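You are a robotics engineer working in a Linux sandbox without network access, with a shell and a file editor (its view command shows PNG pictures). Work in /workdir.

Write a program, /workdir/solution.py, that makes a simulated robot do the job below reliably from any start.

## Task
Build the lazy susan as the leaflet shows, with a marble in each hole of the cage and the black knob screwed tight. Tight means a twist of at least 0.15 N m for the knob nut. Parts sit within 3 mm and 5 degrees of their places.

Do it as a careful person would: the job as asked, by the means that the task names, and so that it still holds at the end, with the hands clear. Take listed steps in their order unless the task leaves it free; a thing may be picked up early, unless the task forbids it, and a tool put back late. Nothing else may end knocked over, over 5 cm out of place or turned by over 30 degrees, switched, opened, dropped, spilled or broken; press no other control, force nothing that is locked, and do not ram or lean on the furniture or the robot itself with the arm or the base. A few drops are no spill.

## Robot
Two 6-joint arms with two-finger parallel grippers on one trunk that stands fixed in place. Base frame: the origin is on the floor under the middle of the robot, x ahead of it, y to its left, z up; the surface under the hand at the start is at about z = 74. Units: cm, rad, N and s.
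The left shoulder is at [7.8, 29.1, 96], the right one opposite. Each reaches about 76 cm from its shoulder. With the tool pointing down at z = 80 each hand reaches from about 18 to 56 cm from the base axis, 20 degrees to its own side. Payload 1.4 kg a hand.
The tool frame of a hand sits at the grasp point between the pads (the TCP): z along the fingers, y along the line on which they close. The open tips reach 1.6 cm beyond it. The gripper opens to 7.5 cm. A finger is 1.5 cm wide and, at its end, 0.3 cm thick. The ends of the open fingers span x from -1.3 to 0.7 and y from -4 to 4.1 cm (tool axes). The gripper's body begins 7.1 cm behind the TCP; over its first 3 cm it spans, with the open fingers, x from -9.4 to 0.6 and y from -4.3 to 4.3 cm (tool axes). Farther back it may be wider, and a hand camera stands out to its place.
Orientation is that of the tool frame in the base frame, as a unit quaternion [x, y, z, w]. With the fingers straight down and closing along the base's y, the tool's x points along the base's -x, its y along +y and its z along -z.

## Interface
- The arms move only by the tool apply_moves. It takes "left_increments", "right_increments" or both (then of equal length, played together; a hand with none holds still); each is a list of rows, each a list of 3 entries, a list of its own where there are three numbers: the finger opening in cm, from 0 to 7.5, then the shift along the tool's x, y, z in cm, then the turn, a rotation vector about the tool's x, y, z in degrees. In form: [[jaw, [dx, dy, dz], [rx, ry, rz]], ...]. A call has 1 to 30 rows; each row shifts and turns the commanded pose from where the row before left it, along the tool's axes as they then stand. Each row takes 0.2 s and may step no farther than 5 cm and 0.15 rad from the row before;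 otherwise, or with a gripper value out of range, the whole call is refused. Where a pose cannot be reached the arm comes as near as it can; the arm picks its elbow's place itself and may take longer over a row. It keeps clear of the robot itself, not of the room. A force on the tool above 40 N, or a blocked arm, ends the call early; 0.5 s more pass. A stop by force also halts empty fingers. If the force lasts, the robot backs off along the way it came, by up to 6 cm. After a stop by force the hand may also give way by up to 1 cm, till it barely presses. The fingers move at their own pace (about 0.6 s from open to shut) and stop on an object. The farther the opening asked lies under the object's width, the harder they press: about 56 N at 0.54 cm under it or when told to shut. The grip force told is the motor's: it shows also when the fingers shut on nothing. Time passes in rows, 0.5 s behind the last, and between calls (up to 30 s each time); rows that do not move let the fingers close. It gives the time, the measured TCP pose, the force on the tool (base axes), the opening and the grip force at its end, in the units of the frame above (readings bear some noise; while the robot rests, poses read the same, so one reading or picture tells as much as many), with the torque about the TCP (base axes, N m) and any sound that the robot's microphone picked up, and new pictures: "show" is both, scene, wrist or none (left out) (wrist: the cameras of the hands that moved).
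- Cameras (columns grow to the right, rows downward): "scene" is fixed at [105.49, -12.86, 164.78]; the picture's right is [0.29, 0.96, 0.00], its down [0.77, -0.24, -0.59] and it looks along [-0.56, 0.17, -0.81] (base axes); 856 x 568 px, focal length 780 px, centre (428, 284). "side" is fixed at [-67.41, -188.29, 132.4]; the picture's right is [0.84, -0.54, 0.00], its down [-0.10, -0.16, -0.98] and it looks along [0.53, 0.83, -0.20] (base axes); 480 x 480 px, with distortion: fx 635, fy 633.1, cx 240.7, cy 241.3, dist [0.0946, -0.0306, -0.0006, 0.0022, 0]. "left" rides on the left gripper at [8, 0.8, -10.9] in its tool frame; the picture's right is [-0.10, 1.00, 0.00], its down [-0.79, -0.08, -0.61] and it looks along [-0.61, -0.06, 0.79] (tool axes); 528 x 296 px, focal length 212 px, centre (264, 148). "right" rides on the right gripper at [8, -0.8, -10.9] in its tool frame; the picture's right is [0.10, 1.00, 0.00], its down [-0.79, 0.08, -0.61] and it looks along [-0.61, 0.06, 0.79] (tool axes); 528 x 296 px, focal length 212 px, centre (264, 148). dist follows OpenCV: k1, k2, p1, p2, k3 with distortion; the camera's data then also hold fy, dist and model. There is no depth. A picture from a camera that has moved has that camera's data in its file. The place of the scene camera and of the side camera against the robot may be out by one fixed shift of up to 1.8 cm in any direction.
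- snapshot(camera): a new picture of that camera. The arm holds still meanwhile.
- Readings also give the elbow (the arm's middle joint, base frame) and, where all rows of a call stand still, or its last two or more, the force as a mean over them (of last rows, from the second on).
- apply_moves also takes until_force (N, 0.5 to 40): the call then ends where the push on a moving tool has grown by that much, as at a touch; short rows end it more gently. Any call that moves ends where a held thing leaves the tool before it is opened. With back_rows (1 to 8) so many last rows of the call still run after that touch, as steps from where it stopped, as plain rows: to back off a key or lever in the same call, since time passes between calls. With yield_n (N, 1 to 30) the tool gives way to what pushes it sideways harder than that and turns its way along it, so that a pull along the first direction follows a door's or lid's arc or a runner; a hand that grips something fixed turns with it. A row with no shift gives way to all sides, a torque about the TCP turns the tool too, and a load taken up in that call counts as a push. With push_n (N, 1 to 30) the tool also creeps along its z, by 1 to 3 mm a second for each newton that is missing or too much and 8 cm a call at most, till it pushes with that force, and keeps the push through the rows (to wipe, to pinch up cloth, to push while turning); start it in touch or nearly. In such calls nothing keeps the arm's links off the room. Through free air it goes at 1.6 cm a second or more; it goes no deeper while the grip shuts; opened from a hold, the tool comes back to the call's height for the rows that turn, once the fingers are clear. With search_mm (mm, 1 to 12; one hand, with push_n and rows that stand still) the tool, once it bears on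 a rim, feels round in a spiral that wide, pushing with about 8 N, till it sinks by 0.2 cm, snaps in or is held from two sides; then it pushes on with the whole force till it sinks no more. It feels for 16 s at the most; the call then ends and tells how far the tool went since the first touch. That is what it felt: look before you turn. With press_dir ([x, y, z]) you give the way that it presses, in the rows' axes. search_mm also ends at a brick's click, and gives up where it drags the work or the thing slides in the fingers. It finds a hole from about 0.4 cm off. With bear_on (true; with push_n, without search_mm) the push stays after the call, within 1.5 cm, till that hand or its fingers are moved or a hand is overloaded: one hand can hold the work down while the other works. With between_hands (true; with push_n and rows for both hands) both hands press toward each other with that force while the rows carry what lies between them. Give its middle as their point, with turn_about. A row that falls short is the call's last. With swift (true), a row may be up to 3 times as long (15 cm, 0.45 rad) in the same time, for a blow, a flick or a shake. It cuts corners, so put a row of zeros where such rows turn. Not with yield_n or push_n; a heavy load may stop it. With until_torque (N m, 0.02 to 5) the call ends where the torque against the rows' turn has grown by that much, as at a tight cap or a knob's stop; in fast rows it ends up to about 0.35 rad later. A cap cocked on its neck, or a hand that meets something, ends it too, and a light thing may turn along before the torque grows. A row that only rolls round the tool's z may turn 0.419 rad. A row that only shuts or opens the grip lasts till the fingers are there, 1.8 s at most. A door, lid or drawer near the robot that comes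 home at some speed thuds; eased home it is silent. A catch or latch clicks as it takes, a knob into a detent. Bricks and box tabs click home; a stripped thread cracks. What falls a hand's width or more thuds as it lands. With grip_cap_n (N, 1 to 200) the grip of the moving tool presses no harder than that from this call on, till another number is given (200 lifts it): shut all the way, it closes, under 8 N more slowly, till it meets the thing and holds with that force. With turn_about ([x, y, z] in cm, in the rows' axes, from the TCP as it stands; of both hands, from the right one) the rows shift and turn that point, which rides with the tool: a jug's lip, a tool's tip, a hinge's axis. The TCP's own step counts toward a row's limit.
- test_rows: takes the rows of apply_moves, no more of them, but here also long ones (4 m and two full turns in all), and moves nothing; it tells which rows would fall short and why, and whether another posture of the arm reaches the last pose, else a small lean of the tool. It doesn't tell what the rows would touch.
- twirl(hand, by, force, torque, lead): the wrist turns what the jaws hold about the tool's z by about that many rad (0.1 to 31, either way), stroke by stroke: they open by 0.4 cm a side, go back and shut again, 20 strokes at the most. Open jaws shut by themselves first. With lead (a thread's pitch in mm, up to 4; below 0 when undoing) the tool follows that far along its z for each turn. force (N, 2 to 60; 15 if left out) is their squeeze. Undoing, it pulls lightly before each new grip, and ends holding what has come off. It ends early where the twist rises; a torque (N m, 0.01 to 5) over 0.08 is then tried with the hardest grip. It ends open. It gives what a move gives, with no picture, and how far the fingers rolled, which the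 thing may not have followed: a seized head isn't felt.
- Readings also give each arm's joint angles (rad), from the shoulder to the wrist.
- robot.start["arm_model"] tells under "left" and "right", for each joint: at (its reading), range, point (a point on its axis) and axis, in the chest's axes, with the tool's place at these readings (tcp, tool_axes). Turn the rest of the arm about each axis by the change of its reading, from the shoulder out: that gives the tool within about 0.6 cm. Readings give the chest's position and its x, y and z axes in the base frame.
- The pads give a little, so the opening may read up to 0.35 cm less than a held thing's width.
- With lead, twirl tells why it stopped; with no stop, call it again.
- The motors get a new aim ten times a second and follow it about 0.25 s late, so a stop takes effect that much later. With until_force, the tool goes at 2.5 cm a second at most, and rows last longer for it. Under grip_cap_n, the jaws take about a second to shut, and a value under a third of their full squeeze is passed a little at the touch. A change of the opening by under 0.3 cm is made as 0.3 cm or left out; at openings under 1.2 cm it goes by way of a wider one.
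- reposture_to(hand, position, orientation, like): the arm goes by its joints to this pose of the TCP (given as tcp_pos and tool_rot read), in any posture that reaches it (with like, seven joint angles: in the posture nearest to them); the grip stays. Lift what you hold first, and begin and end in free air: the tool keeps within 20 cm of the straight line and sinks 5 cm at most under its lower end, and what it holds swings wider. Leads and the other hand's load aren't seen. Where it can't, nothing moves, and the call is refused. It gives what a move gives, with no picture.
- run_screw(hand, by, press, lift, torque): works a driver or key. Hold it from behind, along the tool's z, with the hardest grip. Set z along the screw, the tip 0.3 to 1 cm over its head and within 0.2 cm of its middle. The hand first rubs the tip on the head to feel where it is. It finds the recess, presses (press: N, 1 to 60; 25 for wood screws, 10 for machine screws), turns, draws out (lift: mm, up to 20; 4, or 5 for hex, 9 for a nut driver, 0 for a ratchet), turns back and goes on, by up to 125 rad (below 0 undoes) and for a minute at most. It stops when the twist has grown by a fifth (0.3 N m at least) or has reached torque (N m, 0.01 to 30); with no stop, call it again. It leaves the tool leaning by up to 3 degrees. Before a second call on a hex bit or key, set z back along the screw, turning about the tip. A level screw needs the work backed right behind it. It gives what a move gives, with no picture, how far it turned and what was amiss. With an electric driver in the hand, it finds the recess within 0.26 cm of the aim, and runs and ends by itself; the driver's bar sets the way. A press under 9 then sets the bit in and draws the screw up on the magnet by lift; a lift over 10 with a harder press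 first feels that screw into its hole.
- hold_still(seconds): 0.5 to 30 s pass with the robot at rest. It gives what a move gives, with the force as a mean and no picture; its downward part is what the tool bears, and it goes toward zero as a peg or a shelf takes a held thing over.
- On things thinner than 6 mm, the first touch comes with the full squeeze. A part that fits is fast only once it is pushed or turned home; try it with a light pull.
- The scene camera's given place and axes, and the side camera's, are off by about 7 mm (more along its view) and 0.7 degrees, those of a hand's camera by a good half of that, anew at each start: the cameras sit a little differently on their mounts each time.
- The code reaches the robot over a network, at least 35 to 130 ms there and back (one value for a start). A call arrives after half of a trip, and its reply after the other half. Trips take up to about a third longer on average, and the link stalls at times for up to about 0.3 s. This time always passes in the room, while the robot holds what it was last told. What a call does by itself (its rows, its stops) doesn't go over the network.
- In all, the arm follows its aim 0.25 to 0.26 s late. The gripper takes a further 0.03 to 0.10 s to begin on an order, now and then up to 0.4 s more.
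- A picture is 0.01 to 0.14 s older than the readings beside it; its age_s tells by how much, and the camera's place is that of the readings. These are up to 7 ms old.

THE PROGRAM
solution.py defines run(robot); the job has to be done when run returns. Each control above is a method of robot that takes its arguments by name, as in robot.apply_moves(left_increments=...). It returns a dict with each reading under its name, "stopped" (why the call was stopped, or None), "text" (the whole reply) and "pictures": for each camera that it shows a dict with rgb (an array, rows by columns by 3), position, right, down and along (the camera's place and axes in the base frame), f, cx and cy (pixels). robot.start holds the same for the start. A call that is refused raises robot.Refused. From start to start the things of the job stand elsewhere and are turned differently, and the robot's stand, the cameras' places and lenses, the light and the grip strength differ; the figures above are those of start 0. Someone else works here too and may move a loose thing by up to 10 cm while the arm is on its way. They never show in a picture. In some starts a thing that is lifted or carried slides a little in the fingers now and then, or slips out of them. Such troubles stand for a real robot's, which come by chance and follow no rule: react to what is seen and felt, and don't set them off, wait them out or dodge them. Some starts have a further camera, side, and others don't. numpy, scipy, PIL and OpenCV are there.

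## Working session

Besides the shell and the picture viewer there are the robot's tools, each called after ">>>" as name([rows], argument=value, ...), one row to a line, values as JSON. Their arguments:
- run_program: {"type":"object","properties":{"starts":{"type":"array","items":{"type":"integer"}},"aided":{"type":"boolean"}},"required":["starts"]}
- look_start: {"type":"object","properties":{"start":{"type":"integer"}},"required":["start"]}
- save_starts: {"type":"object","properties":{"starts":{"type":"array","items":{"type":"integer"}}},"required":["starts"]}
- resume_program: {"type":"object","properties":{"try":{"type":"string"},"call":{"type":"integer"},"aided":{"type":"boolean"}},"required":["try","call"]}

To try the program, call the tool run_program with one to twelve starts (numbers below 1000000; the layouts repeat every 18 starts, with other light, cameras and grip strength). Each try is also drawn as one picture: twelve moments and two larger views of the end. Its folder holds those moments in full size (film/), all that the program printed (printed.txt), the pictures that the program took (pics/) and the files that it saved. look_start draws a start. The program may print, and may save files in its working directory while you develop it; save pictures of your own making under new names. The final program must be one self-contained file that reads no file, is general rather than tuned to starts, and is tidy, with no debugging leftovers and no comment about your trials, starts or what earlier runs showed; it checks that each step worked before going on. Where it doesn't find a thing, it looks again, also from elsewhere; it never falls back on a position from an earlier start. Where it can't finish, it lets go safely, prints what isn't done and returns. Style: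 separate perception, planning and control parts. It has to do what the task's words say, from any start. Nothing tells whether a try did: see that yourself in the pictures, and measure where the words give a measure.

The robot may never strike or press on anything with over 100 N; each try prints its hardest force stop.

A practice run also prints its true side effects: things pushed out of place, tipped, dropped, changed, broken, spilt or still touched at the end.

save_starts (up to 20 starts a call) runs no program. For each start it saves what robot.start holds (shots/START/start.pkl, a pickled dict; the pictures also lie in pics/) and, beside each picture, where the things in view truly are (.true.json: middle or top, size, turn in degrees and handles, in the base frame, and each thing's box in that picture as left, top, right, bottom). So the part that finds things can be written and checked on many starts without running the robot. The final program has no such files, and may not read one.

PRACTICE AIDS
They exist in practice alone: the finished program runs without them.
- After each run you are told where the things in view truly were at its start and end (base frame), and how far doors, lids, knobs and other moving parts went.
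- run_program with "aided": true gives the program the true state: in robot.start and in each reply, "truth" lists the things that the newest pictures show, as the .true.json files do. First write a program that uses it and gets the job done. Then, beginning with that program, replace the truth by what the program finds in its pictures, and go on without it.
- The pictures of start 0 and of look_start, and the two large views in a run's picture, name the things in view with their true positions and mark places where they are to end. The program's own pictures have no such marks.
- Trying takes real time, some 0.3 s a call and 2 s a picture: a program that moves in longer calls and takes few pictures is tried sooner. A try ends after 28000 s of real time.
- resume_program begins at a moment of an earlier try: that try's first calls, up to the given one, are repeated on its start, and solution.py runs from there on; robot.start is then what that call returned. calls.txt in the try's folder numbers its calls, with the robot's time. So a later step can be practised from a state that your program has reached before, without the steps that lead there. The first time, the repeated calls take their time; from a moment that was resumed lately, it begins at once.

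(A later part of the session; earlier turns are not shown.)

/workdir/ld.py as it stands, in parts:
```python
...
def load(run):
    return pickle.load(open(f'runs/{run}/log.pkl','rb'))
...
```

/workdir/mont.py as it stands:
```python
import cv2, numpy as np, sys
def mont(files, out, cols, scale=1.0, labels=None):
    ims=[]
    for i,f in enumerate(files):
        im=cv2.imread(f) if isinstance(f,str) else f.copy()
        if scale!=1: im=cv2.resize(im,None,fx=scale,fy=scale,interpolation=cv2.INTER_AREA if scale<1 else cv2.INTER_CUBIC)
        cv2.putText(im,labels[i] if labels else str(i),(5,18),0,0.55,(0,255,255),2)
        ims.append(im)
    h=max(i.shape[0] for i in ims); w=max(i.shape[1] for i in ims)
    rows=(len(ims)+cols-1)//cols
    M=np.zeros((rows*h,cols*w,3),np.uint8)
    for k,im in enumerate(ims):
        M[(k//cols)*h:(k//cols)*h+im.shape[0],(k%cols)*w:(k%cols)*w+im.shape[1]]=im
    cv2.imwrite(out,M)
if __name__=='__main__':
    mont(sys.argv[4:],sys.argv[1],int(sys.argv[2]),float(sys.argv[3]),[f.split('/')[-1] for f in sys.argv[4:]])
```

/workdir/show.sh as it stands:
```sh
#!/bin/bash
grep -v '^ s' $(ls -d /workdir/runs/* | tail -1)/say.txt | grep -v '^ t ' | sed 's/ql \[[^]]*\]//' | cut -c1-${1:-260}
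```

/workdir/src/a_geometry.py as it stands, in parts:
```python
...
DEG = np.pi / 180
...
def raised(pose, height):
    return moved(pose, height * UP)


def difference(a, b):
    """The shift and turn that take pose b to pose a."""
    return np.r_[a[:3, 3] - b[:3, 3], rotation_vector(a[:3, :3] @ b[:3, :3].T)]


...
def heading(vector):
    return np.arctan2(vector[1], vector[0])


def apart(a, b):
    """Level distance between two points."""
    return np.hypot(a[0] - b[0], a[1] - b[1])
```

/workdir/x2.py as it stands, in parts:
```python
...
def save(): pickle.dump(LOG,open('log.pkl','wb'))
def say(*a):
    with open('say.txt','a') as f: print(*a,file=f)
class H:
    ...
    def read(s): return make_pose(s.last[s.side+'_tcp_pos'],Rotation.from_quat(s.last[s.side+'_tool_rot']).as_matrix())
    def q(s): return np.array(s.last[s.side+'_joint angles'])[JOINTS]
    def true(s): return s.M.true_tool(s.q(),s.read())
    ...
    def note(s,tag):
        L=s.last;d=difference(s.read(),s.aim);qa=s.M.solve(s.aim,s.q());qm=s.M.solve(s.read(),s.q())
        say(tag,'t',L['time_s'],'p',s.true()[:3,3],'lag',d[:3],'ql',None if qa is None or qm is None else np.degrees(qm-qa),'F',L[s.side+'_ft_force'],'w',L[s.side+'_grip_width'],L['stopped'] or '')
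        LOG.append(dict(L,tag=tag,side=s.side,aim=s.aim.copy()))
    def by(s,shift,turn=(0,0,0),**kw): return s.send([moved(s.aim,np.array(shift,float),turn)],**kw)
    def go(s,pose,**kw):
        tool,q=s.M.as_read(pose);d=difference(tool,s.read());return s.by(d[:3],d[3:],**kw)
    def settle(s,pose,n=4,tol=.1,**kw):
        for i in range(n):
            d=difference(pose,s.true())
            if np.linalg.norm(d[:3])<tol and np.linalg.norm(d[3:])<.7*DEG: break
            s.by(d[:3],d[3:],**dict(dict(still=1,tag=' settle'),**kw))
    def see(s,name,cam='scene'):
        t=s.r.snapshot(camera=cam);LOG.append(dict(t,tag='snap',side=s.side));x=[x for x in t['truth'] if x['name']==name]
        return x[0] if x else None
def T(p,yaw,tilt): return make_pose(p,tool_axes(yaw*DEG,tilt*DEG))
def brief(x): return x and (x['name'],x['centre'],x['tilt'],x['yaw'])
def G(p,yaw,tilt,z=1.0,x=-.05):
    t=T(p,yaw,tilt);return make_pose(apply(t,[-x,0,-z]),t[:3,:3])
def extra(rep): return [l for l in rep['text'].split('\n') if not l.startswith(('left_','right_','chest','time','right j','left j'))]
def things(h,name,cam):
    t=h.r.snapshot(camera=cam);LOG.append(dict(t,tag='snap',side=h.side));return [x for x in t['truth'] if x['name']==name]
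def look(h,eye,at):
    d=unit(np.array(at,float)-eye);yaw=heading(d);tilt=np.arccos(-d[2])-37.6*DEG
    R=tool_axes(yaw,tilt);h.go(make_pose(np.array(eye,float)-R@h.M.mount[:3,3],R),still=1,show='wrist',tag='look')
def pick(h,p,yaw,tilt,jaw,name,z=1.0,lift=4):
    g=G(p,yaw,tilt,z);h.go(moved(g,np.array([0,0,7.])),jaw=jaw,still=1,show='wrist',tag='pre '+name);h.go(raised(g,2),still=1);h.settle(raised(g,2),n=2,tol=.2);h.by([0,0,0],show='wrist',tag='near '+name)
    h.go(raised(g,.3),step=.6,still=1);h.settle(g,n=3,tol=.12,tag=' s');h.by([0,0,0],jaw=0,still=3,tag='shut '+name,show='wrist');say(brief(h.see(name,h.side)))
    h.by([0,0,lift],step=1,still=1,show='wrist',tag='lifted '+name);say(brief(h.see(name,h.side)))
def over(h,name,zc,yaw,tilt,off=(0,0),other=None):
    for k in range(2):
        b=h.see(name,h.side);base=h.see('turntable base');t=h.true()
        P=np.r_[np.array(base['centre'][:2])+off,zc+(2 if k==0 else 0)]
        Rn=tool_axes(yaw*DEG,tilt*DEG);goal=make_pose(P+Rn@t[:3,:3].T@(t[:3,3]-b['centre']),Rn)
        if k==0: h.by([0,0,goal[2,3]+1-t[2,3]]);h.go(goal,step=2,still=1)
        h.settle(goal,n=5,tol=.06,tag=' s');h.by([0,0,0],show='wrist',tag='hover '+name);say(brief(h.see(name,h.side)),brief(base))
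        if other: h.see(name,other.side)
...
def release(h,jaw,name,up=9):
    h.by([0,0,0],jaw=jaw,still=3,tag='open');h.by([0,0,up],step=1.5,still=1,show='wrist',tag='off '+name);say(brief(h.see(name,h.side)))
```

>>> resume_program(try="006_start0", call=36, aided=true)

```text
start 0: the program ran to its end; ended at 147 s after 72 calls; force stops 0; side effects: none; picture: runs/009_start0/film.png
truly, at the start (base frame, cm): turntable base middle [58.5, 1.1, 78.8], turned 116.0 degrees; bush middle [65.5, -37.0, 77.3], turned -90.0 degrees; marble cage middle [62.0, -25.0, 75.6], turned -90.0 degrees; marble middle [39.0, -21.0, 75.1], turned -37.0 degrees; marble middle [50.5, -24.8, 75.9], turned 180.0 degrees; marble middle [46.9, -29.3, 76.2], turned 177.0 degrees; marble middle [46.4, -8.0, 75.1], turned -118.0 degrees; marble middle [45.7, -20.0, 75.9], turned 170.0 degrees; marble middle [37.2, -30.7, 75.1], turned 83.0 degrees; turntable top middle [54.4, 31.0, 76.2], turned -80.0 degrees; thick washer middle [58.0, -37.0, 75.0], turned -90.0 degrees; knob nut middle [44.1, -36.5, 76.6], turned 71.0 degrees; yellow t-shirt middle [51.7, -58.6, 76.3], its own corners (two of the hem, then the upper outer ends) [[53.7, -67.5, 74.2], [59.6, -60.5, 75.5], [60.5, -53.1, 75.1], [41.6, -62.1, 74.1]], the middle of its top edge [55.0, -47.9, 75.4], 24% lying open; turntable tray middle [54.4, 31.0, 74.7], turned -80.0 degrees; marble tray middle [56.5, -28.5, 75.0], turned -90.0 degrees
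truly, at the end (base frame, cm): turntable base middle [35.1, -2.5, 78.8], turned 115.0 degrees; bush middle [35.1, -2.6, 78.7], turned -34.0 degrees; marble cage middle [35.1, -2.6, 80.7], turned -45.0 degrees; marble middle [39.0, -21.0, 75.1], turned -37.0 degrees; marble middle [50.5, -24.8, 75.9], turned 180.0 degrees; marble middle [46.9, -29.3, 76.2], turned 177.0 degrees; marble middle [46.4, -8.0, 75.1], turned -118.0 degrees; marble middle [45.7, -20.0, 75.9], turned 170.0 degrees; marble middle [37.2, -30.7, 75.1], turned 83.0 degrees; turntable top middle [54.4, 31.0, 76.2], turned -80.0 degrees; thick washer middle [58.0, -37.0, 75.0], turned -90.0 degrees; knob nut middle [44.1, -36.5, 76.6], turned 71.0 degrees; turntable tray middle [54.4, 31.0, 74.7], turned -80.0 degrees; marble tray middle [56.5, -28.5, 75.0], turned -90.0 degrees; candle box middle [41.0, 24.6, 51.1], turned 0.0 degrees
truly, parts that move: brown carton back bottom flap turns from 90 (shut) to 0 (open) degrees: 0 at the start, 0 to 0 on the way, 0 at the end; brown carton front bottom flap turns from 90 (shut) to 0 (open) degrees: 0 at the start, 0 to 0 on the way, 0 at the end; brown carton left bottom flap turns from 90 (shut) to 0 (open) degrees: 0 at the start, 0 to 0 on the way, 0 at the end; brown carton back wall turns from 90 (shut) to 0 (open) degrees: 178 at the start, 178 to 178 on the way, 178 at the end; brown carton right bottom flap turns from 90 (shut) to 0 (open) degrees: -0 at the start, -0 to -0 on the way, -0 at the end
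```

```bash
cd /workdir && ./show.sh
```

```text
look t 57.4 p [26.64 13.42 92.71] lag [-0.13  0.06 -0.06]  F [-0.9, -0.3, 2.4] w 7.5 
hover bush t 65.7 p [35.12 -2.34 89.85] lag [ 0.15 -0.02  0.1 ]  F [-0.4, -0.6, -2.0] w 1.88 
('bush', [35.1, -2.3, 88.8], 0, -42.0) ('turntable base', [35.0, -2.5, 78.8], 0, 115.0)
hover bush t 71.2 p [35.01 -2.57 87.68] lag [-0.07 -0.31 -0.03]  F [-2.0, -0.5, 0.6] w 1.87 
('bush', [35.0, -2.6, 86.6], 0, -42.0) ('turntable base', [35.0, -2.5, 78.8], 0, 115.0)
search bush t 84.1 p [35.05 -2.35 79.95] lag [-0.13 -0.02 -7.91]  F [0.2, -0.7, 2.1] w 1.87 
[]
('bush', [35.1, -2.5, 78.8], 0, -42.0) ('turntable base', [35.0, -2.5, 78.8], 0, 115.0)
open t 86.0 p [35.1  -2.28 79.98] lag [0.06 0.07 0.03]  F [1.4, 0.5, 2.4] w 3.97 
off bush t 88.0 p [35.07 -2.12 88.63] lag [ 0.14  0.15 -0.15]  F [0.0, 0.0, -3.6] w 3.97 
('bush', [35.1, -2.5, 78.7], 0, -42.0)
pre marble cage t 91.4 p [ 62.02 -24.86  84.7 ] lag [0.61 0.33 0.51]  F [-13.1, -1.2, 0.0] w 5.97 
near marble cage t 95.6 p [ 61.68 -25.03  78.92] lag [ 0.06  0.17 -0.11]  F [-3.6, 0.0, -1.8] w 5.97 
shut marble cage t 100.8 p [ 61.65 -25.1   77.13] lag [0.25 0.18 0.51]  F [5.0, 0.1, 7.6] w 3.69 
('marble cage', [62.0, -25.0, 75.6], 0, -90.0)
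lifted marble cage t 102.5 p [ 61.55 -25.06  80.13] lag [ 0.14  0.22 -0.47]  F [2.7, 0.6, -4.8] w 3.69 
('marble cage', [61.8, -25.0, 78.3], 1, -90.0)
hover marble cage t 114.7 p [34.8  -2.7  88.67] lag [-0.27 -0.15 -0.26]  F [4.6, 4.4, -1.5] w 3.69 
('marble cage', [35.0, -2.4, 87.1], 0, -55.0) ('turntable base', [35.0, -2.5, 78.8], 0, 115.0)
hover marble cage t 121.1 p [34.91 -2.71 86.47] lag [-0.05 -0.06 -0.24]  F [-2.3, -1.3, -4.0] w 3.69 
('marble cage', [35.1, -2.5, 85.0], 0, -55.0) ('turntable base', [35.0, -2.5, 78.8], 0, 115.0)
hover2 t 123.0 p [34.9  -2.79 84.82] lag [-0.08 -0.12 -0.01]  F [-0.6, 0.2, 1.5] w 3.69 
('marble cage', [35.1, -2.5, 83.3], 1, -55.0)
search marble cage t 141.7 p [34.88 -2.52 82.14] lag [-0.13  0.16 -2.72]  F [-8.0, -7.6, 11.6] w 3.69 
['the right tool went since the first touch: [0.05, 0.12, -0.69]']
('marble cage', [35.1, -2.5, 80.7], 3, -54.0) ('turntable base', [35.0, -2.5, 78.8], 0, 115.0)
open t 143.6 p [35.58 -1.48 82.2 ] lag [0.71 1.05 0.06]  F [-4.9, -4.5, 1.2] w 6.0 
off marble cage t 145.6 p [35.51 -1.61 90.7 ] lag [ 0.71  0.81 -0.34]  F [0.3, 0.5, -3.1] w 6.0 
('marble cage', [35.1, -2.6, 80.7], 3, -45.0)
cage done t 146.9 p [32.41 -4.74 93.84] lag [ 0.61  0.65 -0.18]  F [3.8, 5.0, 0.6] w 6.0 
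```

```bash
cd /workdir && grep -n "123.0\|123.1" runs/009_start0/calls.txt; cat >> x2.py <<'EOF'
def lower(h,name,depth,step=.5,watch=True):
    t0=h.true();z=0
    for k in range(int(depth/step)+4):
        d=difference(t0,h.true());left=depth-d[2]
        if left<.05: break
        h.by(np.r_[d[:2]*.7,-min(step,left+.1)],d[3:]*.5,still=1,step=.3,tag='lower')
        if watch: say('      ',brief(h.see(name,h.side)),np.degrees(difference(h.true(),t0)[3:]))
        if h.read()[2,3]-h.aim[2,3]>.9: break
EOF
cat > e7.py <<'EOF'
def run(robot):
    try:
        R=H(robot,'right');R.jaw=0;L=H(robot,'left');B=np.array([35,-2.5,0])
        lower(R,'marble cage',6.3)
        release(R,5,'marble cage')
        R.by([-3,-3,3],still=1,show='both',tag='cage done')
        c=R.see('marble cage','right');say(brief(c));M=things(R,'marble','scene');say([m['centre'] for m in M])
        M=[[39,-21,75.1],[50.5,-24.8,75.9],[46.9,-29.3,76.2],[46.4,-8,75.1],[45.7,-20,75.9],[37.2,-30.7,75.1]]
        L.go(T([25,35,98],0,0))
        for k,m in enumerate(M):
            yaw=np.degrees(heading(np.array(m)-[6,-30,0]))
            R.go(G(np.r_[m[:2],89],yaw,10));g=G(m,yaw,10,.85)
            R.go(raised(g,4),jaw=3.6,still=1,show='wrist',tag='pre marble');R.go(raised(g,.5),step=1,still=1);R.settle(g,n=3,tol=.12,tag=' s');R.by([0,0,0],jaw=0,still=2,tag='shut',show='wrist',grip_cap_n=15)
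            R.by([0,0,88-m[2]],step=2)
            a=(c['yaw']+60*k)*DEG;h=np.r_[np.array(c['centre'][:2])+6.2*np.array([np.cos(a),np.sin(a)]),77.6]
            y=(np.degrees(a)-40+90)%180-90+40
            y2=(np.degrees(a)+90-40+90)%180-90+40
            g=G(h,y2 if abs(np.cos(a-40*DEG))<.9 else y2,8,.85);say('hole',h,y,y2)
            R.go(raised(g,10));R.go(raised(g,2),step=1.5,still=1,show='wrist',tag='over hole');R.go(raised(g,.4),still=1);R.settle(g,n=3,tol=.12,tag=' s');R.by([0,0,0],jaw=3.2,still=2,tag='open',show='wrist');R.by([0,0,11],step=2,still=1,show='wrist',tag='off marble')
            say([(x['centre']) for x in R.last['truth'] if x['name']=='marble' and apart(x['centre'],h)<4],[brief(x) for x in R.last['truth'] if x['name']=='marble cage'])
    finally: save()
EOF
cat src/a_geometry.py src/c_arm.py cal0_data.py x2.py e7.py > solution.py && python3 -c "import solution"
```

```text
99:99 123.0 s apply_moves
100:100 123.1 s snapshot
```

>>> resume_program(try="009_start0", call=99, aided=true)

```text
start 0: the program ran to its end; ended at 283 s after 112 calls; force stops 0; side effects: none; picture: runs/010_start0/film.png
truly, at the start (base frame, cm): turntable base middle [58.5, 1.1, 78.8], turned 116.0 degrees; bush middle [65.5, -37.0, 77.3], turned -90.0 degrees; marble cage middle [62.0, -25.0, 75.6], turned -90.0 degrees; marble middle [39.0, -21.0, 75.1], turned -37.0 degrees; marble middle [50.5, -24.8, 75.9], turned 180.0 degrees; marble middle [46.9, -29.3, 76.2], turned 177.0 degrees; marble middle [46.4, -8.0, 75.1], turned -118.0 degrees; marble middle [45.7, -20.0, 75.9], turned 170.0 degrees; marble middle [37.2, -30.7, 75.1], turned 83.0 degrees; turntable top middle [54.4, 31.0, 76.2], turned -80.0 degrees; thick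 washer middle [58.0, -37.0, 75.0], turned -90.0 degrees; knob nut middle [44.1, -36.5, 76.6], turned 71.0 degrees; yellow t-shirt middle [51.7, -58.6, 76.3], its own corners (two of the hem, then the upper outer ends) [[53.7, -67.5, 74.2], [59.6, -60.5, 75.5], [60.5, -53.1, 75.1], [41.6, -62.1, 74.1]], the middle of its top edge [55.0, -47.9, 75.4], 24% lying open; turntable tray middle [54.4, 31.0, 74.7], turned -80.0 degrees; marble tray middle [56.5, -28.5, 75.0], turned -90.0 degrees
truly, at the end (base frame, cm): turntable base middle [35.0, -2.5, 78.8], turned 115.0 degrees; bush middle [35.1, -2.5, 78.7], turned -42.0 degrees; marble cage middle [35.1, -2.5, 77.1], turned -54.0 degrees; marble middle [38.7, -7.5, 77.1], turned -21.0 degrees; marble middle [41.3, -1.9, 77.1], turned -79.0 degrees; marble middle [37.6, 3.2, 77.1], turned 161.0 degrees; marble middle [31.6, 2.5, 77.1], turned -106.0 degrees; marble middle [29.0, -3.1, 77.1], turned -108.0 degrees; marble middle [32.7, -8.3, 77.1], turned 59.0 degrees; turntable top middle [54.4, 31.0, 76.2], turned -80.0 degrees; thick washer middle [58.0, -37.0, 75.0], turned -90.0 degrees; knob nut middle [44.1, -36.5, 76.6], turned 71.0 degrees; marble tray middle [56.5, -28.5, 75.0], turned -90.0 degrees; turntable tray middle [54.4, 31.0, 74.7], turned -80.0 degrees; brown carton back bottom flap middle [38.4, -9.5, 49.1], turned to 0.0 degrees (shut 90.0, open 0.0); brown carton right bottom flap middle [38.8, -13.0, 48.4], turned to -0.0 degrees (shut 90.0, open 0.0)
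truly, parts that move: brown carton back bottom flap turns from 90 (shut) to 0 (open) degrees: 0 at the start, 0 to 0 on the way, 0 at the end; brown carton front bottom flap turns from 90 (shut) to 0 (open) degrees: 0 at the start, 0 to 0 on the way, 0 at the end; brown carton left bottom flap turns from 90 (shut) to 0 (open) degrees: 0 at the start, 0 to 0 on the way, 0 at the end; brown carton back wall turns from 90 (shut) to 0 (open) degrees: 178 at the start, 178 to 178 on the way, 178 at the end; brown carton right bottom flap turns from 90 (shut) to 0 (open) degrees: -0 at the start, -0 to -0 on the way, -0 at the end; brown carton left wall turns from 90 (shut) to 0 (open) degrees: 2 at the start, 2 to 2 on the way, 2 at the end
```

```bash
cd /workdir && ./show.sh 170
```

```text
lower t 124.2 p [34.87 -2.84 84.38] lag [-0.02 -0.05  0.06]  F [-0.6, 0.4, 0.5] w 3.69 
       ('marble cage', [35.1, -2.6, 82.9], 1, -55.0) [ 0.03 -0.14  0.14]
lower t 125.6 p [34.84 -2.8  83.89] lag [-0.07 -0.05  0.07]  F [-0.7, 0.2, 1.4] w 3.69 
       ('marble cage', [35.1, -2.6, 82.4], 1, -55.0) [ 0.01 -0.15  0.24]
lower t 126.9 p [34.86 -2.86 83.41] lag [-0.09 -0.11  0.08]  F [-0.4, -0.7, 0.5] w 3.69 
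       ('marble cage', [35.1, -2.6, 81.9], 1, -55.0) [-0.05  0.08  0.12]
lower t 128.3 p [34.88 -2.79 82.94] lag [-0.1  -0.1   0.11]  F [0.9, 2.0, 4.9] w 3.69 
       ('marble cage', [35.1, -2.5, 81.5], 1, -55.0) [-0.09  0.18  0.12]
lower t 129.6 p [34.91 -2.75 82.64] lag [-0.07 -0.05  0.3 ]  F [-2.5, -2.0, 10.0] w 3.69 
       ('marble cage', [35.1, -2.5, 81.3], 0, -55.0) [0.21 0.02 0.19]
lower t 131.0 p [34.88 -2.7  82.44] lag [-0.09  0.02  0.6 ]  F [-3.2, -2.5, 17.9] w 3.69 
       ('marble cage', [35.1, -2.5, 81.1], 0, -55.0) [0.06 0.11 0.14]
lower t 132.3 p [34.94 -2.77 82.03] lag [-0.04  0.01  0.68]  F [-4.7, -3.1, 18.8] w 3.69 
       ('marble cage', [35.1, -2.4, 80.7], 0, -55.0) [0.24 0.03 0.09]
lower t 133.7 p [34.88 -2.73 81.46] lag [-0.07  0.06  0.6 ]  F [-4.1, -4.0, 18.1] w 3.69 
       ('marble cage', [35.1, -2.4, 80.2], 0, -55.0) [ 0.39 -0.05  0.1 ]
lower t 135.0 p [34.87 -2.69 80.97] lag [-0.09  0.14  0.61]  F [-4.3, -3.4, 18.3] w 3.69 
       ('marble cage', [35.1, -2.4, 79.6], 0, -55.0) [0.08 0.09 0.14]
lower t 136.4 p [34.93 -2.77 80.5 ] lag [-0.05  0.13  0.63]  F [-3.7, -4.1, 18.6] w 3.69 
       ('marble cage', [35.1, -2.4, 79.2], 0, -55.0) [0.11 0.09 0.03]
lower t 137.7 p [34.94 -2.78 80.02] lag [-0.02  0.13  0.64]  F [-4.2, -1.9, 18.6] w 3.69 
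       ('marble cage', [35.1, -2.4, 78.7], 0, -55.0) [0.11 0.09 0.03]
lower t 139.0 p [34.93 -2.77 79.5 ] lag [0.   0.14 0.61]  F [-3.5, -2.8, 18.2] w 3.69 
       ('marble cage', [35.1, -2.4, 78.1], 0, -55.0) [0.12 0.08 0.03]
lower t 140.4 p [34.89 -2.68 78.98] lag [-0.02  0.25  0.58]  F [-3.8, -4.1, 18.0] w 3.69 
       ('marble cage', [35.1, -2.4, 77.6], 0, -55.0) [ 0.16 -0.07  0.17]
lower t 141.8 p [34.9  -2.67 78.46] lag [-0.02  0.33  0.55]  F [-4.2, -2.7, 19.0] w 3.69 
       ('marble cage', [35.1, -2.4, 77.1], 0, -55.0) [ 0.1  -0.22  0.14]
open t 144.3 p [34.89 -2.58 78.65] lag [-0.02  0.42  0.75]  F [-0.8, -0.4, 0.0] w 4.99 
off marble cage t 146.4 p [35.01 -2.63 86.55] lag [ 0.19  0.29 -0.24]  F [1.0, -0.4, -4.6] w 4.99 
('marble cage', [35.1, -2.4, 77.1], 0, -55.0)
cage done t 147.7 p [32.13 -5.48 89.66] lag [ 0.32  0.42 -0.1 ]  F [4.4, 3.9, -1.0] w 4.99 
('marble cage', [35.1, -2.4, 77.1], 0, -55.0)
[[39.0, -21.0, 75.1], [50.5, -24.8, 75.9], [46.9, -29.3, 76.2], [46.4, -8.0, 75.1], [45.7, -20.0, 75.9], [37.2, -30.7, 75.1]]
pre marble t 154.3 p [ 38.56 -21.08  80.04] lag [0.27 0.09 0.03]  F [-1.8, -0.3, 2.1] w 3.59 
shut t 160.2 p [ 38.77 -20.92  75.84] lag [ 0.27  0.36 -0.07]  F [-2.3, -0.6, 2.3] w 2.1 
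hole [38.66 -7.48 77.6 ] 125.0 35.0
over hole t 165.9 p [38.39 -7.72 80.41] lag [0.14 0.28 0.21]  F [-1.2, 0.6, 2.6] w 2.1 
open t 169.3 p [38.6  -7.87 78.53] lag [ 0.35 -0.03  0.2 ]  F [5.1, 3.1, 5.6] w 3.18 
off marble t 171.4 p [38.5  -7.59 88.96] lag [ 0.31  0.14 -0.28]  F [0.9, -0.5, -3.0] w 3.2 
[[38.7, -7.6, 77.1]] [('marble cage', [35.1, -2.4, 77.1], 1, -55.0)]
pre marble t 175.0 p [ 49.78 -24.95  81.  ] lag [0.08 0.18 0.33]  F [-0.8, 0.4, 2.9] w 3.6 
shut t 182.2 p [ 50.39 -24.8   76.76] lag [0.25 0.56 0.45]  F [-3.8, -0.6, 8.8] w 2.1 
hole [41.28 -1.86 77.6 ] 5.0 95.0
over hole t 189.3 p [41.13 -2.06 80.55] lag [0.2  0.11 0.46]  F [-1.5, -0.4, 2.9] w 2.1 
open t 192.7 p [41.75 -1.86 78.52] lag [0.75 0.3  0.54]  F [0.3, 0.7, 6.1] w 3.19 
off marble t 194.8 p [41.36 -1.89 88.88] lag [ 0.4   0.11 -0.04]  F [0.6, -0.3, -2.7] w 3.2 
[[41.4, -1.9, 77.1]] [('marble cage', [35.1, -2.4, 77.1], 1, -55.0)]
pre marble t 199.4 p [ 46.7  -29.13  81.16] lag [0.26 0.51 0.06]  F [-5.8, -0.7, 1.7] w 3.6 
shut t 204.2 p [ 46.61 -29.25  76.88] lag [0.26 0.59 0.06]  F [-2.9, 0.2, 1.0] w 2.1 
hole [37.72  3.22 77.6 ] 65.0 -25.0
over hole t 211.3 p [37.3   3.15 80.4 ] lag [-0.01  0.18  0.35]  F [2.4, 1.6, 1.9] w 2.1 
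open t 214.9 p [37.8   3.61 78.49] lag [0.4  0.62 0.47]  F [-3.7, -4.1, 5.5] w 3.19 
off marble t 216.9 p [37.48  3.47 88.8 ] lag [ 0.13  0.31 -0.17]  F [0.0, -0.8, -3.1] w 3.2 
[[37.8, 3.1, 77.1]] [('marble cage', [35.1, -2.5, 77.1], 0, -55.0)]
pre marble t 220.6 p [46.48 -7.87 80.22] lag [0.15 0.14 0.34]  F [-1.2, -0.2, 2.8] w 3.6 
shut t 227.8 p [46.23 -8.14 75.88] lag [0.43 0.45 0.16]  F [5.8, 2.9, 4.7] w 2.1 
hole [31.54  2.68 77.6 ] 125.0 35.0
over hole t 233.9 p [31.21  2.53 80.87] lag [-0.    0.2   0.18]  F [-1.2, -0.3, 2.3] w 2.1 
open t 237.8 p [31.38  2.83 78.53] lag [-0.05  0.46  0.25]  F [1.7, 2.6, 1.4] w 3.19 
off marble t 239.8 p [31.48  2.77 88.95] lag [ 0.15  0.23 -0.26]  F [0.2, -0.5, -3.1] w 3.2 
[[31.6, 2.5, 77.1]] [('marble cage', [35.1, -2.5, 77.1], 0, -54.0)]
pre marble t 243.9 p [ 45.28 -19.91  80.98] lag [0.1  0.12 0.06]  F [-0.2, -0.3, 1.8] w 3.6 
shut t 249.0 p [ 45.6  -19.99  76.82] lag [0.28 0.2  0.08]  F [-5.6, -1.9, 3.5] w 2.1 
hole [28.92 -2.94 77.6 ] 5.0 95.0
over hole t 255.9 p [29.   -3.21 80.71] lag [0.37 0.01 0.19]  F [-1.7, 0.3, 2.4] w 2.1 
open t 259.4 p [28.71 -3.16 78.47] lag [0.21 0.1  0.2 ]  F [-3.0, -2.2, 5.4] w 3.19 
off marble t 261.5 p [28.65 -2.85 88.96] lag [ 0.28  0.27 -0.2 ]  F [0.7, 0.0, -3.0] w 3.2 
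[[29.0, -3.1, 77.1]] [('marble cage', [35.1, -2.5, 77.1], 0, -54.0)]
pre marble t 266.1 p [ 37.34 -30.5   80.2 ] lag [ 0.22  0.43 -0.03]  F [-0.8, -0.1, 3.2] w 3.6 
shut t 271.2 p [ 36.95 -30.75  75.82] lag [ 0.19  0.36 -0.24]  F [1.9, 0.2, 0.2] w 2.09 
hole [32.48 -8.02 77.6 ] 65.0 -25.0
over hole t 277.5 p [32.42 -7.9  80.72] lag [0.2  0.22 0.17]  F [0.7, -0.1, 1.5] w 2.09 
open t 281.1 p [32.13 -8.32 78.52] lag [-0.02 -0.05  0.28]  F [2.2, 1.0, 7.1] w 3.18 
off marble t 283.1 p [32.36 -7.97 88.91] lag [ 0.31  0.2  -0.22]  F [0.0, -0.6, -3.2] w 3.19 
[[32.7, -8.3, 77.1]] [('marble cage', [35.1, -2.5, 77.1], 0, -54.0)]
```

```bash
cd /workdir
tail -1 runs/010_start0/calls.txt; cat > e8.py <<'EOF'
def run(robot):
    try:
        R=H(robot,'right');L=H(robot,'left');B=np.array([35,-2.5,0])
        R.by([0,0,0],jaw=7.5,grip_cap_n=200)
        look(R,np.array([20.,-29,98]),B+[0,0,88])
        pick(L,[54.4,31,76.9],0,15,6.5,'turntable top')
        over(L,'turntable top',83.6+1.6+.3,-45,15,other=R)
        L.by([0,0,-1.9],step=.5,still=1,show='wrist',tag='hover2');R.see('bush','right');say(brief(L.see('turntable top','left')))
        lower(L,'turntable top',4.0)
        release(L,5.5,'turntable top')
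        look(L,np.array([22.,25,97]),B+[0,0,88])
        R.go(T([50,-37,90],-7,20))
        pick(R,[58,-37,75.15],-7,20,5,'thick washer',z=1.25)
        over(R,'thick washer',83.6+.45+.3,40,20,other=L)
        lower(R,'thick washer',2.4,.4)
        release(R,4.2,'thick washer')
        R.go(T([40,-30,92],-7,0))
        pick(R,[44.1,-36.5,77.6],-7,0,5.5,'knob nut',z=.6)
        over(R,'knob nut',83.6+2.05+.3,40,0,other=L)
    finally: save()
EOF
cat src/a_geometry.py src/c_arm.py cal0_data.py x2.py e8.py > solution.py && python3 -c "import solution"
```

```text
211 283.1 s apply_moves
```

>>> resume_program(try="010_start0", call=211, aided=true)

```text
start 0: the program ran to its end; ended at 413 s after 136 calls; force stops 0; side effects: susan knob is still touched; picture: runs/011_start0/film.png
truly, at the start (base frame, cm): turntable base middle [58.5, 1.1, 78.8], turned 116.0 degrees; bush middle [65.5, -37.0, 77.3], turned -90.0 degrees; marble cage middle [62.0, -25.0, 75.6], turned -90.0 degrees; marble middle [39.0, -21.0, 75.1], turned -37.0 degrees; marble middle [50.5, -24.8, 75.9], turned 180.0 degrees; marble middle [46.9, -29.3, 76.2], turned 177.0 degrees; marble middle [46.4, -8.0, 75.1], turned -118.0 degrees; marble middle [45.7, -20.0, 75.9], turned 170.0 degrees; marble middle [37.2, -30.7, 75.1], turned 83.0 degrees; turntable top middle [54.4, 31.0, 76.2], turned -80.0 degrees; thick washer middle [58.0, -37.0, 75.0], turned -90.0 degrees; knob nut middle [44.1, -36.5, 76.6], turned 71.0 degrees; yellow t-shirt middle [51.7, -58.6, 76.3], its own corners (two of the hem, then the upper outer ends) [[53.7, -67.5, 74.2], [59.6, -60.5, 75.5], [60.5, -53.1, 75.1], [41.6, -62.1, 74.1]], the middle of its top edge [55.0, -47.9, 75.4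], 24% lying open; turntable tray middle [54.4, 31.0, 74.7], turned -80.0 degrees; marble tray middle [56.5, -28.5, 75.0], turned -90.0 degrees
truly, at the end (base frame, cm): turntable base middle [35.1, -2.5, 78.8], turned 115.0 degrees; bush middle [35.1, -2.5, 78.7], turned -42.0 degrees; marble cage middle [35.1, -2.5, 77.1], turned -54.0 degrees; marble middle [38.7, -7.5, 77.1], turned -21.0 degrees; marble middle [41.3, -1.9, 77.1], turned -79.0 degrees; marble middle [37.6, 3.2, 77.1], turned 162.0 degrees; marble middle [31.6, 2.5, 77.1], turned -107.0 degrees; marble middle [29.0, -3.1, 77.1], turned -108.0 degrees; marble middle [32.7, -8.3, 77.1], turned 60.0 degrees; turntable top middle [35.1, -2.6, 79.8], turned -125.0 degrees; thick washer middle [35.0, -2.5, 81.9], turned -42.0 degrees; knob nut middle [35.2, -2.5, 85.9], turned 118.0 degrees; marble tray middle [56.5, -28.5, 75.0], turned -90.0 degrees; turntable tray middle [54.4, 31.0, 74.7], turned -80.0 degrees; brown carton back bottom flap middle [38.4, -9.5, 49.1], turned to 0.0 degrees (shut 90.0, open 0.0); brown carton front bottom flap middle [38.4, 5.5, 48.2], turned to 0.0 degrees (shut 90.0, open 0.0)
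truly, parts that move: brown carton back bottom flap turns from 90 (shut) to 0 (open) degrees: 0 at the start, 0 to 0 on the way, 0 at the end; brown carton front bottom flap turns from 90 (shut) to 0 (open) degrees: 0 at the start, 0 to 0 on the way, 0 at the end; brown carton right bottom flap turns from 90 (shut) to 0 (open) degrees: -0 at the start, -0 to -0 on the way, -0 at the end; brown carton left bottom flap turns from 90 (shut) to 0 (open) degrees: 0 at the start, 0 to 0 on the way, 0 at the end; brown carton back wall turns from 90 (shut) to 0 (open) degrees: 178 at the start, 178 to 178 on the way, 178 at the end; brown carton left wall turns from 90 (shut) to 0 (open) degrees: 2 at the start, 2 to 2 on the way, 2 at the end
```

```bash
cd /workdir && ./show.sh 170
```

```text
look t 287.6 p [ 26.12 -17.15  93.17] lag [0.17 0.08 0.24]  F [2.5, 2.9, 1.0] w 7.47 
pre turntable top t 290.6 p [53.81 31.13 84.93] lag [-0.28  0.13  0.06]  F [-8.5, -0.2, -1.1] w 6.5 
near turntable top t 293.7 p [54.01 30.95 79.52] lag [-0.39  0.22 -0.08]  F [4.5, 1.0, -0.4] w 6.5 
shut turntable top t 297.9 p [54.05 31.1  77.82] lag [-0.25  0.35  0.22]  F [-8.3, 0.6, 3.0] w 4.26 
('turntable top', [54.4, 30.9, 76.2], 0, -79.0)
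lifted turntable top t 299.8 p [53.84 31.09 80.97] lag [-0.5   0.31 -0.68]  F [1.4, 0.6, -7.6] w 4.26 
('turntable top', [54.0, 30.9, 79.1], 1, -79.0)
hover turntable top t 312.7 p [35.14 -2.36 89.61] lag [ 0.09  0.15 -0.44]  F [-0.8, 0.4, -4.8] w 4.26 
('turntable top', [35.3, -1.9, 87.6], 0, -125.0) ('turntable base', [35.0, -2.5, 78.8], 0, 115.0)
hover turntable top t 319.1 p [34.77 -2.97 87.35] lag [-0.18  0.41 -0.6 ]  F [5.1, -4.8, -3.3] w 4.26 
('turntable top', [35.0, -2.4, 85.3], 1, -125.0) ('turntable base', [35.0, -2.5, 78.8], 0, 115.0)
hover2 t 321.0 p [34.77 -3.07 85.83] lag [-0.18  0.31 -0.2 ]  F [-0.5, 0.6, -0.8] w 4.26 
('turntable top', [35.1, -2.5, 83.9], 0, -125.0)
lower t 322.5 p [34.78 -3.03 85.35] lag [-0.17  0.34 -0.17]  F [-0.4, 0.1, -0.8] w 4.26 
       ('turntable top', [35.1, -2.5, 83.5], 0, -125.0) [-0.04 -0.1   0.  ]
lower t 323.8 p [34.76 -3.02 84.78] lag [-0.19  0.36 -0.24]  F [-1.2, 3.4, -1.3] w 4.26 
       ('turntable top', [35.0, -2.5, 82.9], 0, -125.0) [ 0.05  0.11 -0.  ]
lower t 325.1 p [34.74 -3.01 84.28] lag [-0.21  0.4  -0.24]  F [0.4, 0.3, -1.6] w 4.26 
       ('turntable top', [35.0, -2.5, 82.4], 0, -125.0) [0.01 0.01 0.  ]
lower t 326.5 p [34.79 -3.08 83.78] lag [-0.18  0.36 -0.23]  F [-1.8, 2.5, -1.2] w 4.26 
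       ('turntable top', [35.1, -2.6, 81.9], 0, -125.0) [0.01 0.01 0.  ]
lower t 327.8 p [34.77 -3.05 83.26] lag [-0.18  0.37 -0.25]  F [0.7, 0.1, -0.4] w 4.26 
       ('turntable top', [35.1, -2.5, 81.4], 0, -125.0) [0.02 0.01 0.  ]
lower t 329.2 p [34.78 -3.07 82.77] lag [-0.17  0.35 -0.23]  F [-0.5, 1.1, -0.9] w 4.26 
       ('turntable top', [35.1, -2.6, 81.0], 0, -125.0) [0.02 0.01 0.  ]
lower t 330.5 p [34.79 -3.07 82.43] lag [-0.16  0.34 -0.07]  F [0.5, -0.2, -1.4] w 4.26 
       ('turntable top', [35.1, -2.6, 80.6], 0, -125.0) [-0.02 -0.09  0.01]
lower t 331.8 p [34.83 -3.05 81.78] lag [-0.1   0.35 -0.21]  F [-0.7, 0.5, 0.1] w 4.26 
       ('turntable top', [35.1, -2.6, 80.0], 0, -125.0) [0.01 0.04 0.11]
open t 333.6 p [34.93 -3.11 81.8 ] lag [ 0.    0.29 -0.18]  F [-2.4, 2.7, -0.8] w 5.46 
off turntable top t 335.6 p [35.08 -3.5  90.52] lag [ 0.12  0.01 -0.5 ]  F [1.5, -0.4, -2.9] w 5.46 
('turntable top', [35.1, -2.6, 79.8], 0, -125.0)
look t 337.9 p [26.71 13.47 93.15] lag [ 0.05  0.12 -0.1 ]  F [2.5, -2.4, 1.8] w 5.46 
pre thick washer t 342.4 p [ 57.33 -36.96  83.33] lag [ 0.13 -0.13  0.25]  F [-10.8, 1.1, -0.4] w 4.97 
near thick washer t 346.5 p [ 57.56 -36.98  78.04] lag [-0.29 -0.06  0.02]  F [-4.1, 1.9, -1.2] w 4.97 
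shut thick washer t 350.5 p [ 57.62 -36.95  76.38] lag [-0.2  -0.06  0.42]  F [-10.4, 1.4, 4.5] w 3.07 
('thick washer', [58.0, -36.9, 75.1], 0, -89.0)
lifted thick washer t 352.3 p [ 57.62 -37.02  79.43] lag [-0.19 -0.13 -0.51]  F [1.9, -0.2, -3.9] w 3.06 
('thick washer', [58.0, -36.9, 77.9], 1, -89.0)
hover thick washer t 365.0 p [35.05 -2.69 87.96] lag [-0.13  0.02  0.01]  F [-3.0, -2.2, -2.9] w 3.06 
('thick washer', [35.3, -2.4, 86.7], 1, -42.0) ('turntable base', [35.0, -2.5, 78.8], 0, 115.0)
hover thick washer t 371.4 p [34.7  -2.75 85.53] lag [-0.3  -0.2   0.01]  F [1.2, -0.6, -0.9] w 3.05 
('thick washer', [35.1, -2.6, 84.3], 0, -42.0) ('turntable base', [35.0, -2.5, 78.8], 0, 115.0)
lower t 373.0 p [34.7  -2.66 85.39] lag [-0.3  -0.11  0.27]  F [0.0, -0.3, 1.9] w 3.05 
       ('thick washer', [35.1, -2.5, 84.2], 0, -42.0) [ 0.24 -0.27 -0.11]
lower t 374.3 p [34.74 -2.7  84.99] lag [-0.26 -0.08  0.27]  F [-0.6, 0.2, 2.3] w 3.05 
       ('thick washer', [35.1, -2.5, 83.7], 0, -42.0) [ 0.25 -0.27 -0.11]
lower t 375.6 p [34.68 -2.8  84.5 ] lag [-0.3  -0.15  0.17]  F [-2.6, -3.0, 1.0] w 3.05 
       ('thick washer', [35.0, -2.6, 83.3], 0, -42.0) [-0.12  0.08 -0.15]
lower t 377.0 p [34.7  -2.7  84.12] lag [-0.3  -0.07  0.19]  F [0.8, 0.7, 1.9] w 3.05 
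       ('thick washer', [35.1, -2.5, 82.9], 0, -42.0) [-0.01  0.11 -0.14]
lower t 378.4 p [34.74 -2.75 83.77] lag [-0.26 -0.09  0.23]  F [-1.2, 0.0, 2.9] w 3.05 
       ('thick washer', [35.1, -2.5, 82.5], 0, -42.0) [ 0.05  0.01 -0.25]
lower t 379.7 p [34.67 -2.75 83.43] lag [-0.31 -0.08  0.29]  F [-0.5, -0.1, 2.6] w 3.05 
       ('thick washer', [35.0, -2.5, 82.2], 0, -42.0) [ 0.03 -0.   -0.14]
lower t 381.0 p [34.72 -2.81 83.11] lag [-0.29 -0.14  0.37]  F [-1.9, -0.8, 7.2] w 3.05 
       ('thick washer', [35.0, -2.5, 82.0], 0, -42.0) [ 0.03 -0.   -0.14]
open t 384.0 p [34.68 -2.79 83.24] lag [-0.32 -0.12  0.5 ]  F [-0.1, -0.6, -0.1] w 4.15 
off thick washer t 386.0 p [34.93 -2.35 91.39] lag [-0.02  0.19 -0.27]  F [0.4, 0.0, -3.1] w 4.15 
('thick washer', [35.0, -2.5, 81.9], 0, -42.0)
pre knob nut t 390.4 p [ 43.36 -36.57  85.56] lag [-0.43  0.18  0.21]  F [-6.4, 1.5, 1.3] w 5.45 
near knob nut t 392.5 p [ 44.07 -36.57  80.2 ] lag [-0.42  0.11  0.21]  F [-0.3, 0.6, 1.5] w 5.45 
shut knob nut t 398.6 p [ 43.97 -36.56  78.07] lag [-0.26  0.05 -0.14]  F [1.2, -0.7, 0.0] w 3.42 
('knob nut', [44.1, -36.5, 76.7], 0, 71.0)
lifted knob nut t 400.3 p [ 43.96 -36.6   81.78] lag [-0.25  0.02 -0.4 ]  F [1.0, 0.0, -2.7] w 3.42 
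('knob nut', [44.1, -36.5, 80.4], 0, 71.0)
hover knob nut t 409.2 p [35.08 -2.69 89.36] lag [-0.26 -0.05  0.13]  F [-2.4, -2.1, -0.8] w 3.42 
('knob nut', [35.1, -2.6, 88.1], 0, 118.0) ('turntable base', [35.1, -2.5, 78.8], 0, 115.0)
hover knob nut t 412.7 p [35.09 -2.59 87.1 ] lag [-0.27 -0.    0.3 ]  F [-1.5, -0.5, 2.5] w 3.42 
('knob nut', [35.2, -2.5, 85.9], 1, 118.0) ('turntable base', [35.1, -2.5, 78.8], 0, 115.0)
```

```bash
cd /workdir && tail -3 runs/011_start0/calls.txt; cat > e9.py <<'EOF'
def run(robot):
    try:
        R=H(robot,'right');R.jaw=0
        lower(R,'knob nut',1.0,.25)
        R.see('knob nut','left')
        for k in range(5):
            R.last=robot.twirl(hand='right',by=6.28,force=20,torque=0.25,lead=1.25);R.aim=R.read();R.jaw=R.last['right_grip_width'];R.note('twirl');say(extra(R.last),R.last['right_torque'])
            say(brief(R.see('knob nut','left')),brief(R.see('turntable base')))
            if R.last['stopped'] or 'twist' in R.last['text']: break
        R.by([0,0,6],step=1,jaw=6,show='both')
    finally: save()
EOF
cat src/a_geometry.py src/c_arm.py cal0_data.py x2.py e9.py > solution.py && python3 -c "import solution"
```

```text
345 412.7 s apply_moves
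346 412.8 s snapshot
347 413.0 s snapshot
```

>>> resume_program(try="011_start0", call=345, aided=true)

```text
start 0: the program ran to its end; ended at 455 s after 19 calls; force stops 0; side effects: none; picture: runs/012_start0/film.png
truly, at the start (base frame, cm): turntable base middle [58.5, 1.1, 78.8], turned 116.0 degrees; bush middle [65.5, -37.0, 77.3], turned -90.0 degrees; marble cage middle [62.0, -25.0, 75.6], turned -90.0 degrees; marble middle [39.0, -21.0, 75.1], turned -37.0 degrees; marble middle [50.5, -24.8, 75.9], turned 180.0 degrees; marble middle [46.9, -29.3, 76.2], turned 177.0 degrees; marble middle [46.4, -8.0, 75.1], turned -118.0 degrees; marble middle [45.7, -20.0, 75.9], turned 170.0 degrees; marble middle [37.2, -30.7, 75.1], turned 83.0 degrees; turntable top middle [54.4, 31.0, 76.2], turned -80.0 degrees; thick washer middle [58.0, -37.0, 75.0], turned -90.0 degrees; knob nut middle [44.1, -36.5, 76.6], turned 71.0 degrees; yellow t-shirt middle [51.7, -58.6, 76.3], its own corners (two of the hem, then the upper outer ends) [[53.7, -67.5, 74.2], [59.6, -60.5, 75.5], [60.5, -53.1, 75.1], [41.6, -62.1, 74.1]], the middle of its top edge [55.0, -47.9, 75.4], 24% lying open; turntable tray middle [54.4, 31.0, 74.7], turned -80.0 degrees; marble tray middle [56.5, -28.5, 75.0], turned -90.0 degrees
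truly, at the end (base frame, cm): turntable base middle [35.1, -2.5, 78.8], turned 115.0 degrees; marble cage middle [35.2, -2.5, 77.1], turned -54.0 degrees; marble middle [38.7, -7.5, 77.1], turned -21.0 degrees; marble middle [41.3, -1.9, 77.1], turned -79.0 degrees; turntable top middle [35.1, -2.6, 79.8], turned -125.0 degrees; thick washer middle [35.0, -2.5, 81.9], turned -42.0 degrees; knob nut middle [35.1, -2.5, 85.2], turned 18.0 degrees; marble tray middle [56.5, -28.5, 75.0], turned -90.0 degrees; turntable tray middle [54.4, 31.0, 74.7], turned -80.0 degrees; brown carton back bottom flap middle [38.4, -9.5, 49.1], turned to 0.0 degrees (shut 90.0, open 0.0); brown carton front bottom flap middle [38.4, 5.5, 48.2], turned to 0.0 degrees (shut 90.0, open 0.0); brown carton left bottom flap middle [38.8, 9.0, 48.8], turned to 0.0 degrees (shut 90.0, open 0.0); brown carton right bottom flap middle [38.8, -13.0, 48.4], turned to -0.0 degrees (shut 90.0, open 0.0); brown carton back wall middle [47.0, -9.5, 49.1], turned to 178.0 degrees (shut 90.0, open 0.0)
truly, parts that move: brown carton back bottom flap turns from 90 (shut) to 0 (open) degrees: 0 at the start, 0 to 0 on the way, 0 at the end; brown carton right bottom flap turns from 90 (shut) to 0 (open) degrees: -0 at the start, -0 to -0 on the way, -0 at the end; brown carton front bottom flap turns from 90 (shut) to 0 (open) degrees: 0 at the start, 0 to 0 on the way, 0 at the end; brown carton left bottom flap turns from 90 (shut) to 0 (open) degrees: 0 at the start, 0 to 0 on the way, 0 at the end; brown carton back wall turns from 90 (shut) to 0 (open) degrees: 178 at the start, 178 to 178 on the way, 178 at the end; brown carton left wall turns from 90 (shut) to 0 (open) degrees: 2 at the start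, 2 to 2 on the way, 2 at the end
```

```bash
cd /workdir && ./show.sh 600
```

```text
lower t 413.7 p [35.06 -2.57 86.87] lag [-0.04  0.03  0.  ]  F [-2.7, -2.9, 0.8] w 3.42 
       ('knob nut', [35.2, -2.5, 85.6], 1, 118.0) [-0.15  0.07  0.  ]
lower t 414.9 p [35.02 -2.59 86.61] lag [-0.11  0.03 -0.01]  F [-3.0, -2.6, 0.5] w 3.42 
       ('knob nut', [35.1, -2.5, 85.4], 0, 117.0) [-0.16  0.42 -0.1 ]
lower t 416.0 p [35.03 -2.62 86.44] lag [-0.15  0.    0.07]  F [4.1, 2.9, 6.1] w 3.42 
       ('knob nut', [35.1, -2.5, 85.2], 0, 118.0) [-0.27  0.38 -0.1 ]
lower t 417.2 p [35.02 -2.63 86.39] lag [-0.21 -0.03  0.27]  F [5.5, 5.3, 9.2] w 3.42 
       ('knob nut', [35.1, -2.5, 85.2], 0, 117.0) [-0.26  0.38  0.  ]
lower t 418.3 p [34.99 -2.65 86.34] lag [-0.29 -0.07  0.47]  F [4.5, 4.9, 12.1] w 3.42 
       ('knob nut', [35.1, -2.5, 85.2], 0, 117.0) [ 0. -0.  0.]
lower t 419.4 p [34.99 -2.64 86.29] lag [-0.36 -0.1   0.67]  F [-2.7, -1.2, 12.5] w 3.42 
       ('knob nut', [35.1, -2.5, 85.2], 0, 117.0) [ 0.11  0.04 -0.  ]
lower t 420.5 p [34.99 -2.69 86.27] lag [-0.44 -0.18  0.9 ]  F [-3.1, -1.8, 15.0] w 3.41 
       ('knob nut', [35.1, -2.5, 85.2], 0, 117.0) [0.11 0.04 0.  ]
twirl t 453.0 p [35.04 -2.59 85.58] lag [0. 0. 0.]  F [-3.3, -1.5, -0.8] w 3.46 the arm has no room for the strokes
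['fingers rolled: 1.798', 'strokes: 5', 'stopped: the arm has no room for the strokes'] [0.07, -0.02, 0.02]
('knob nut', [35.1, -2.5, 85.2], 0, 18.0) ('turntable base', [35.1, -2.5, 78.8], 0, 115.0)
```

```bash
cd /workdir && cat > e9.py <<'EOF'
def run(robot):
    try:
        R=H(robot,'right');R.jaw=0;L=H(robot,'left')
        L.go(T([25,35,98],0,0))
        lower(R,'knob nut',.7,.25,watch=False)
        for k in range(6):
            R.last=robot.twirl(hand='right',by=15,force=20,torque=0.25,lead=1.25);R.aim=R.read();R.jaw=R.last['right_grip_width'];R.note('twirl');say(extra(R.last),R.last['right_torque'],R.q())
            say(brief(R.see('knob nut','right')),brief(R.see('turntable base')))
            if R.last['stopped'] and ('twist' in R.last['text'] or 'room' in R.last['text']): break
        R.by([0,0,6],step=1,jaw=6,show='both')
    finally: save()
EOF
cat src/a_geometry.py src/c_arm.py cal0_data.py x2.py e9.py > solution.py && python3 -c "import solution"
cat > pv.py <<'EOF'
import sys,pickle,cv2
from mont import mont
# pv.py run out cols scale tagfilter...
L=pickle.load(open(f'runs/{sys.argv[1]}/log.pkl','rb'));ims=[];lab=[]
for i,e in enumerate(L):
    for cam,p in (e.get('pictures') or {}).items():
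        if cam in('left','right') and any((f.startswith('#') and int(f[1:])==i) or f in e['tag'] for f in sys.argv[5:]): ims.append(p['rgb'][:,:,::-1].copy());lab.append(f"{i} {e['tag']} {cam}")
print(lab);mont(ims,sys.argv[2],int(sys.argv[3]),float(sys.argv[4]),lab)
EOF
python3 pv.py 011_start0 v/a.png 3 1 hover near shut off
```

```text
['5 near turntable top left', '8 shut turntable top left', '21 hover turntable top left', '31 hover turntable top left', '34 hover2 left', '54 off turntable top left', '62 near thick washer right', '65 shut thick washer right', '78 hover thick washer right', '88 hover thick washer right', '106 off thick washer right', '111 near knob nut right', '116 shut knob nut right', '126 hover knob nut right', '133 hover knob nut right']
```

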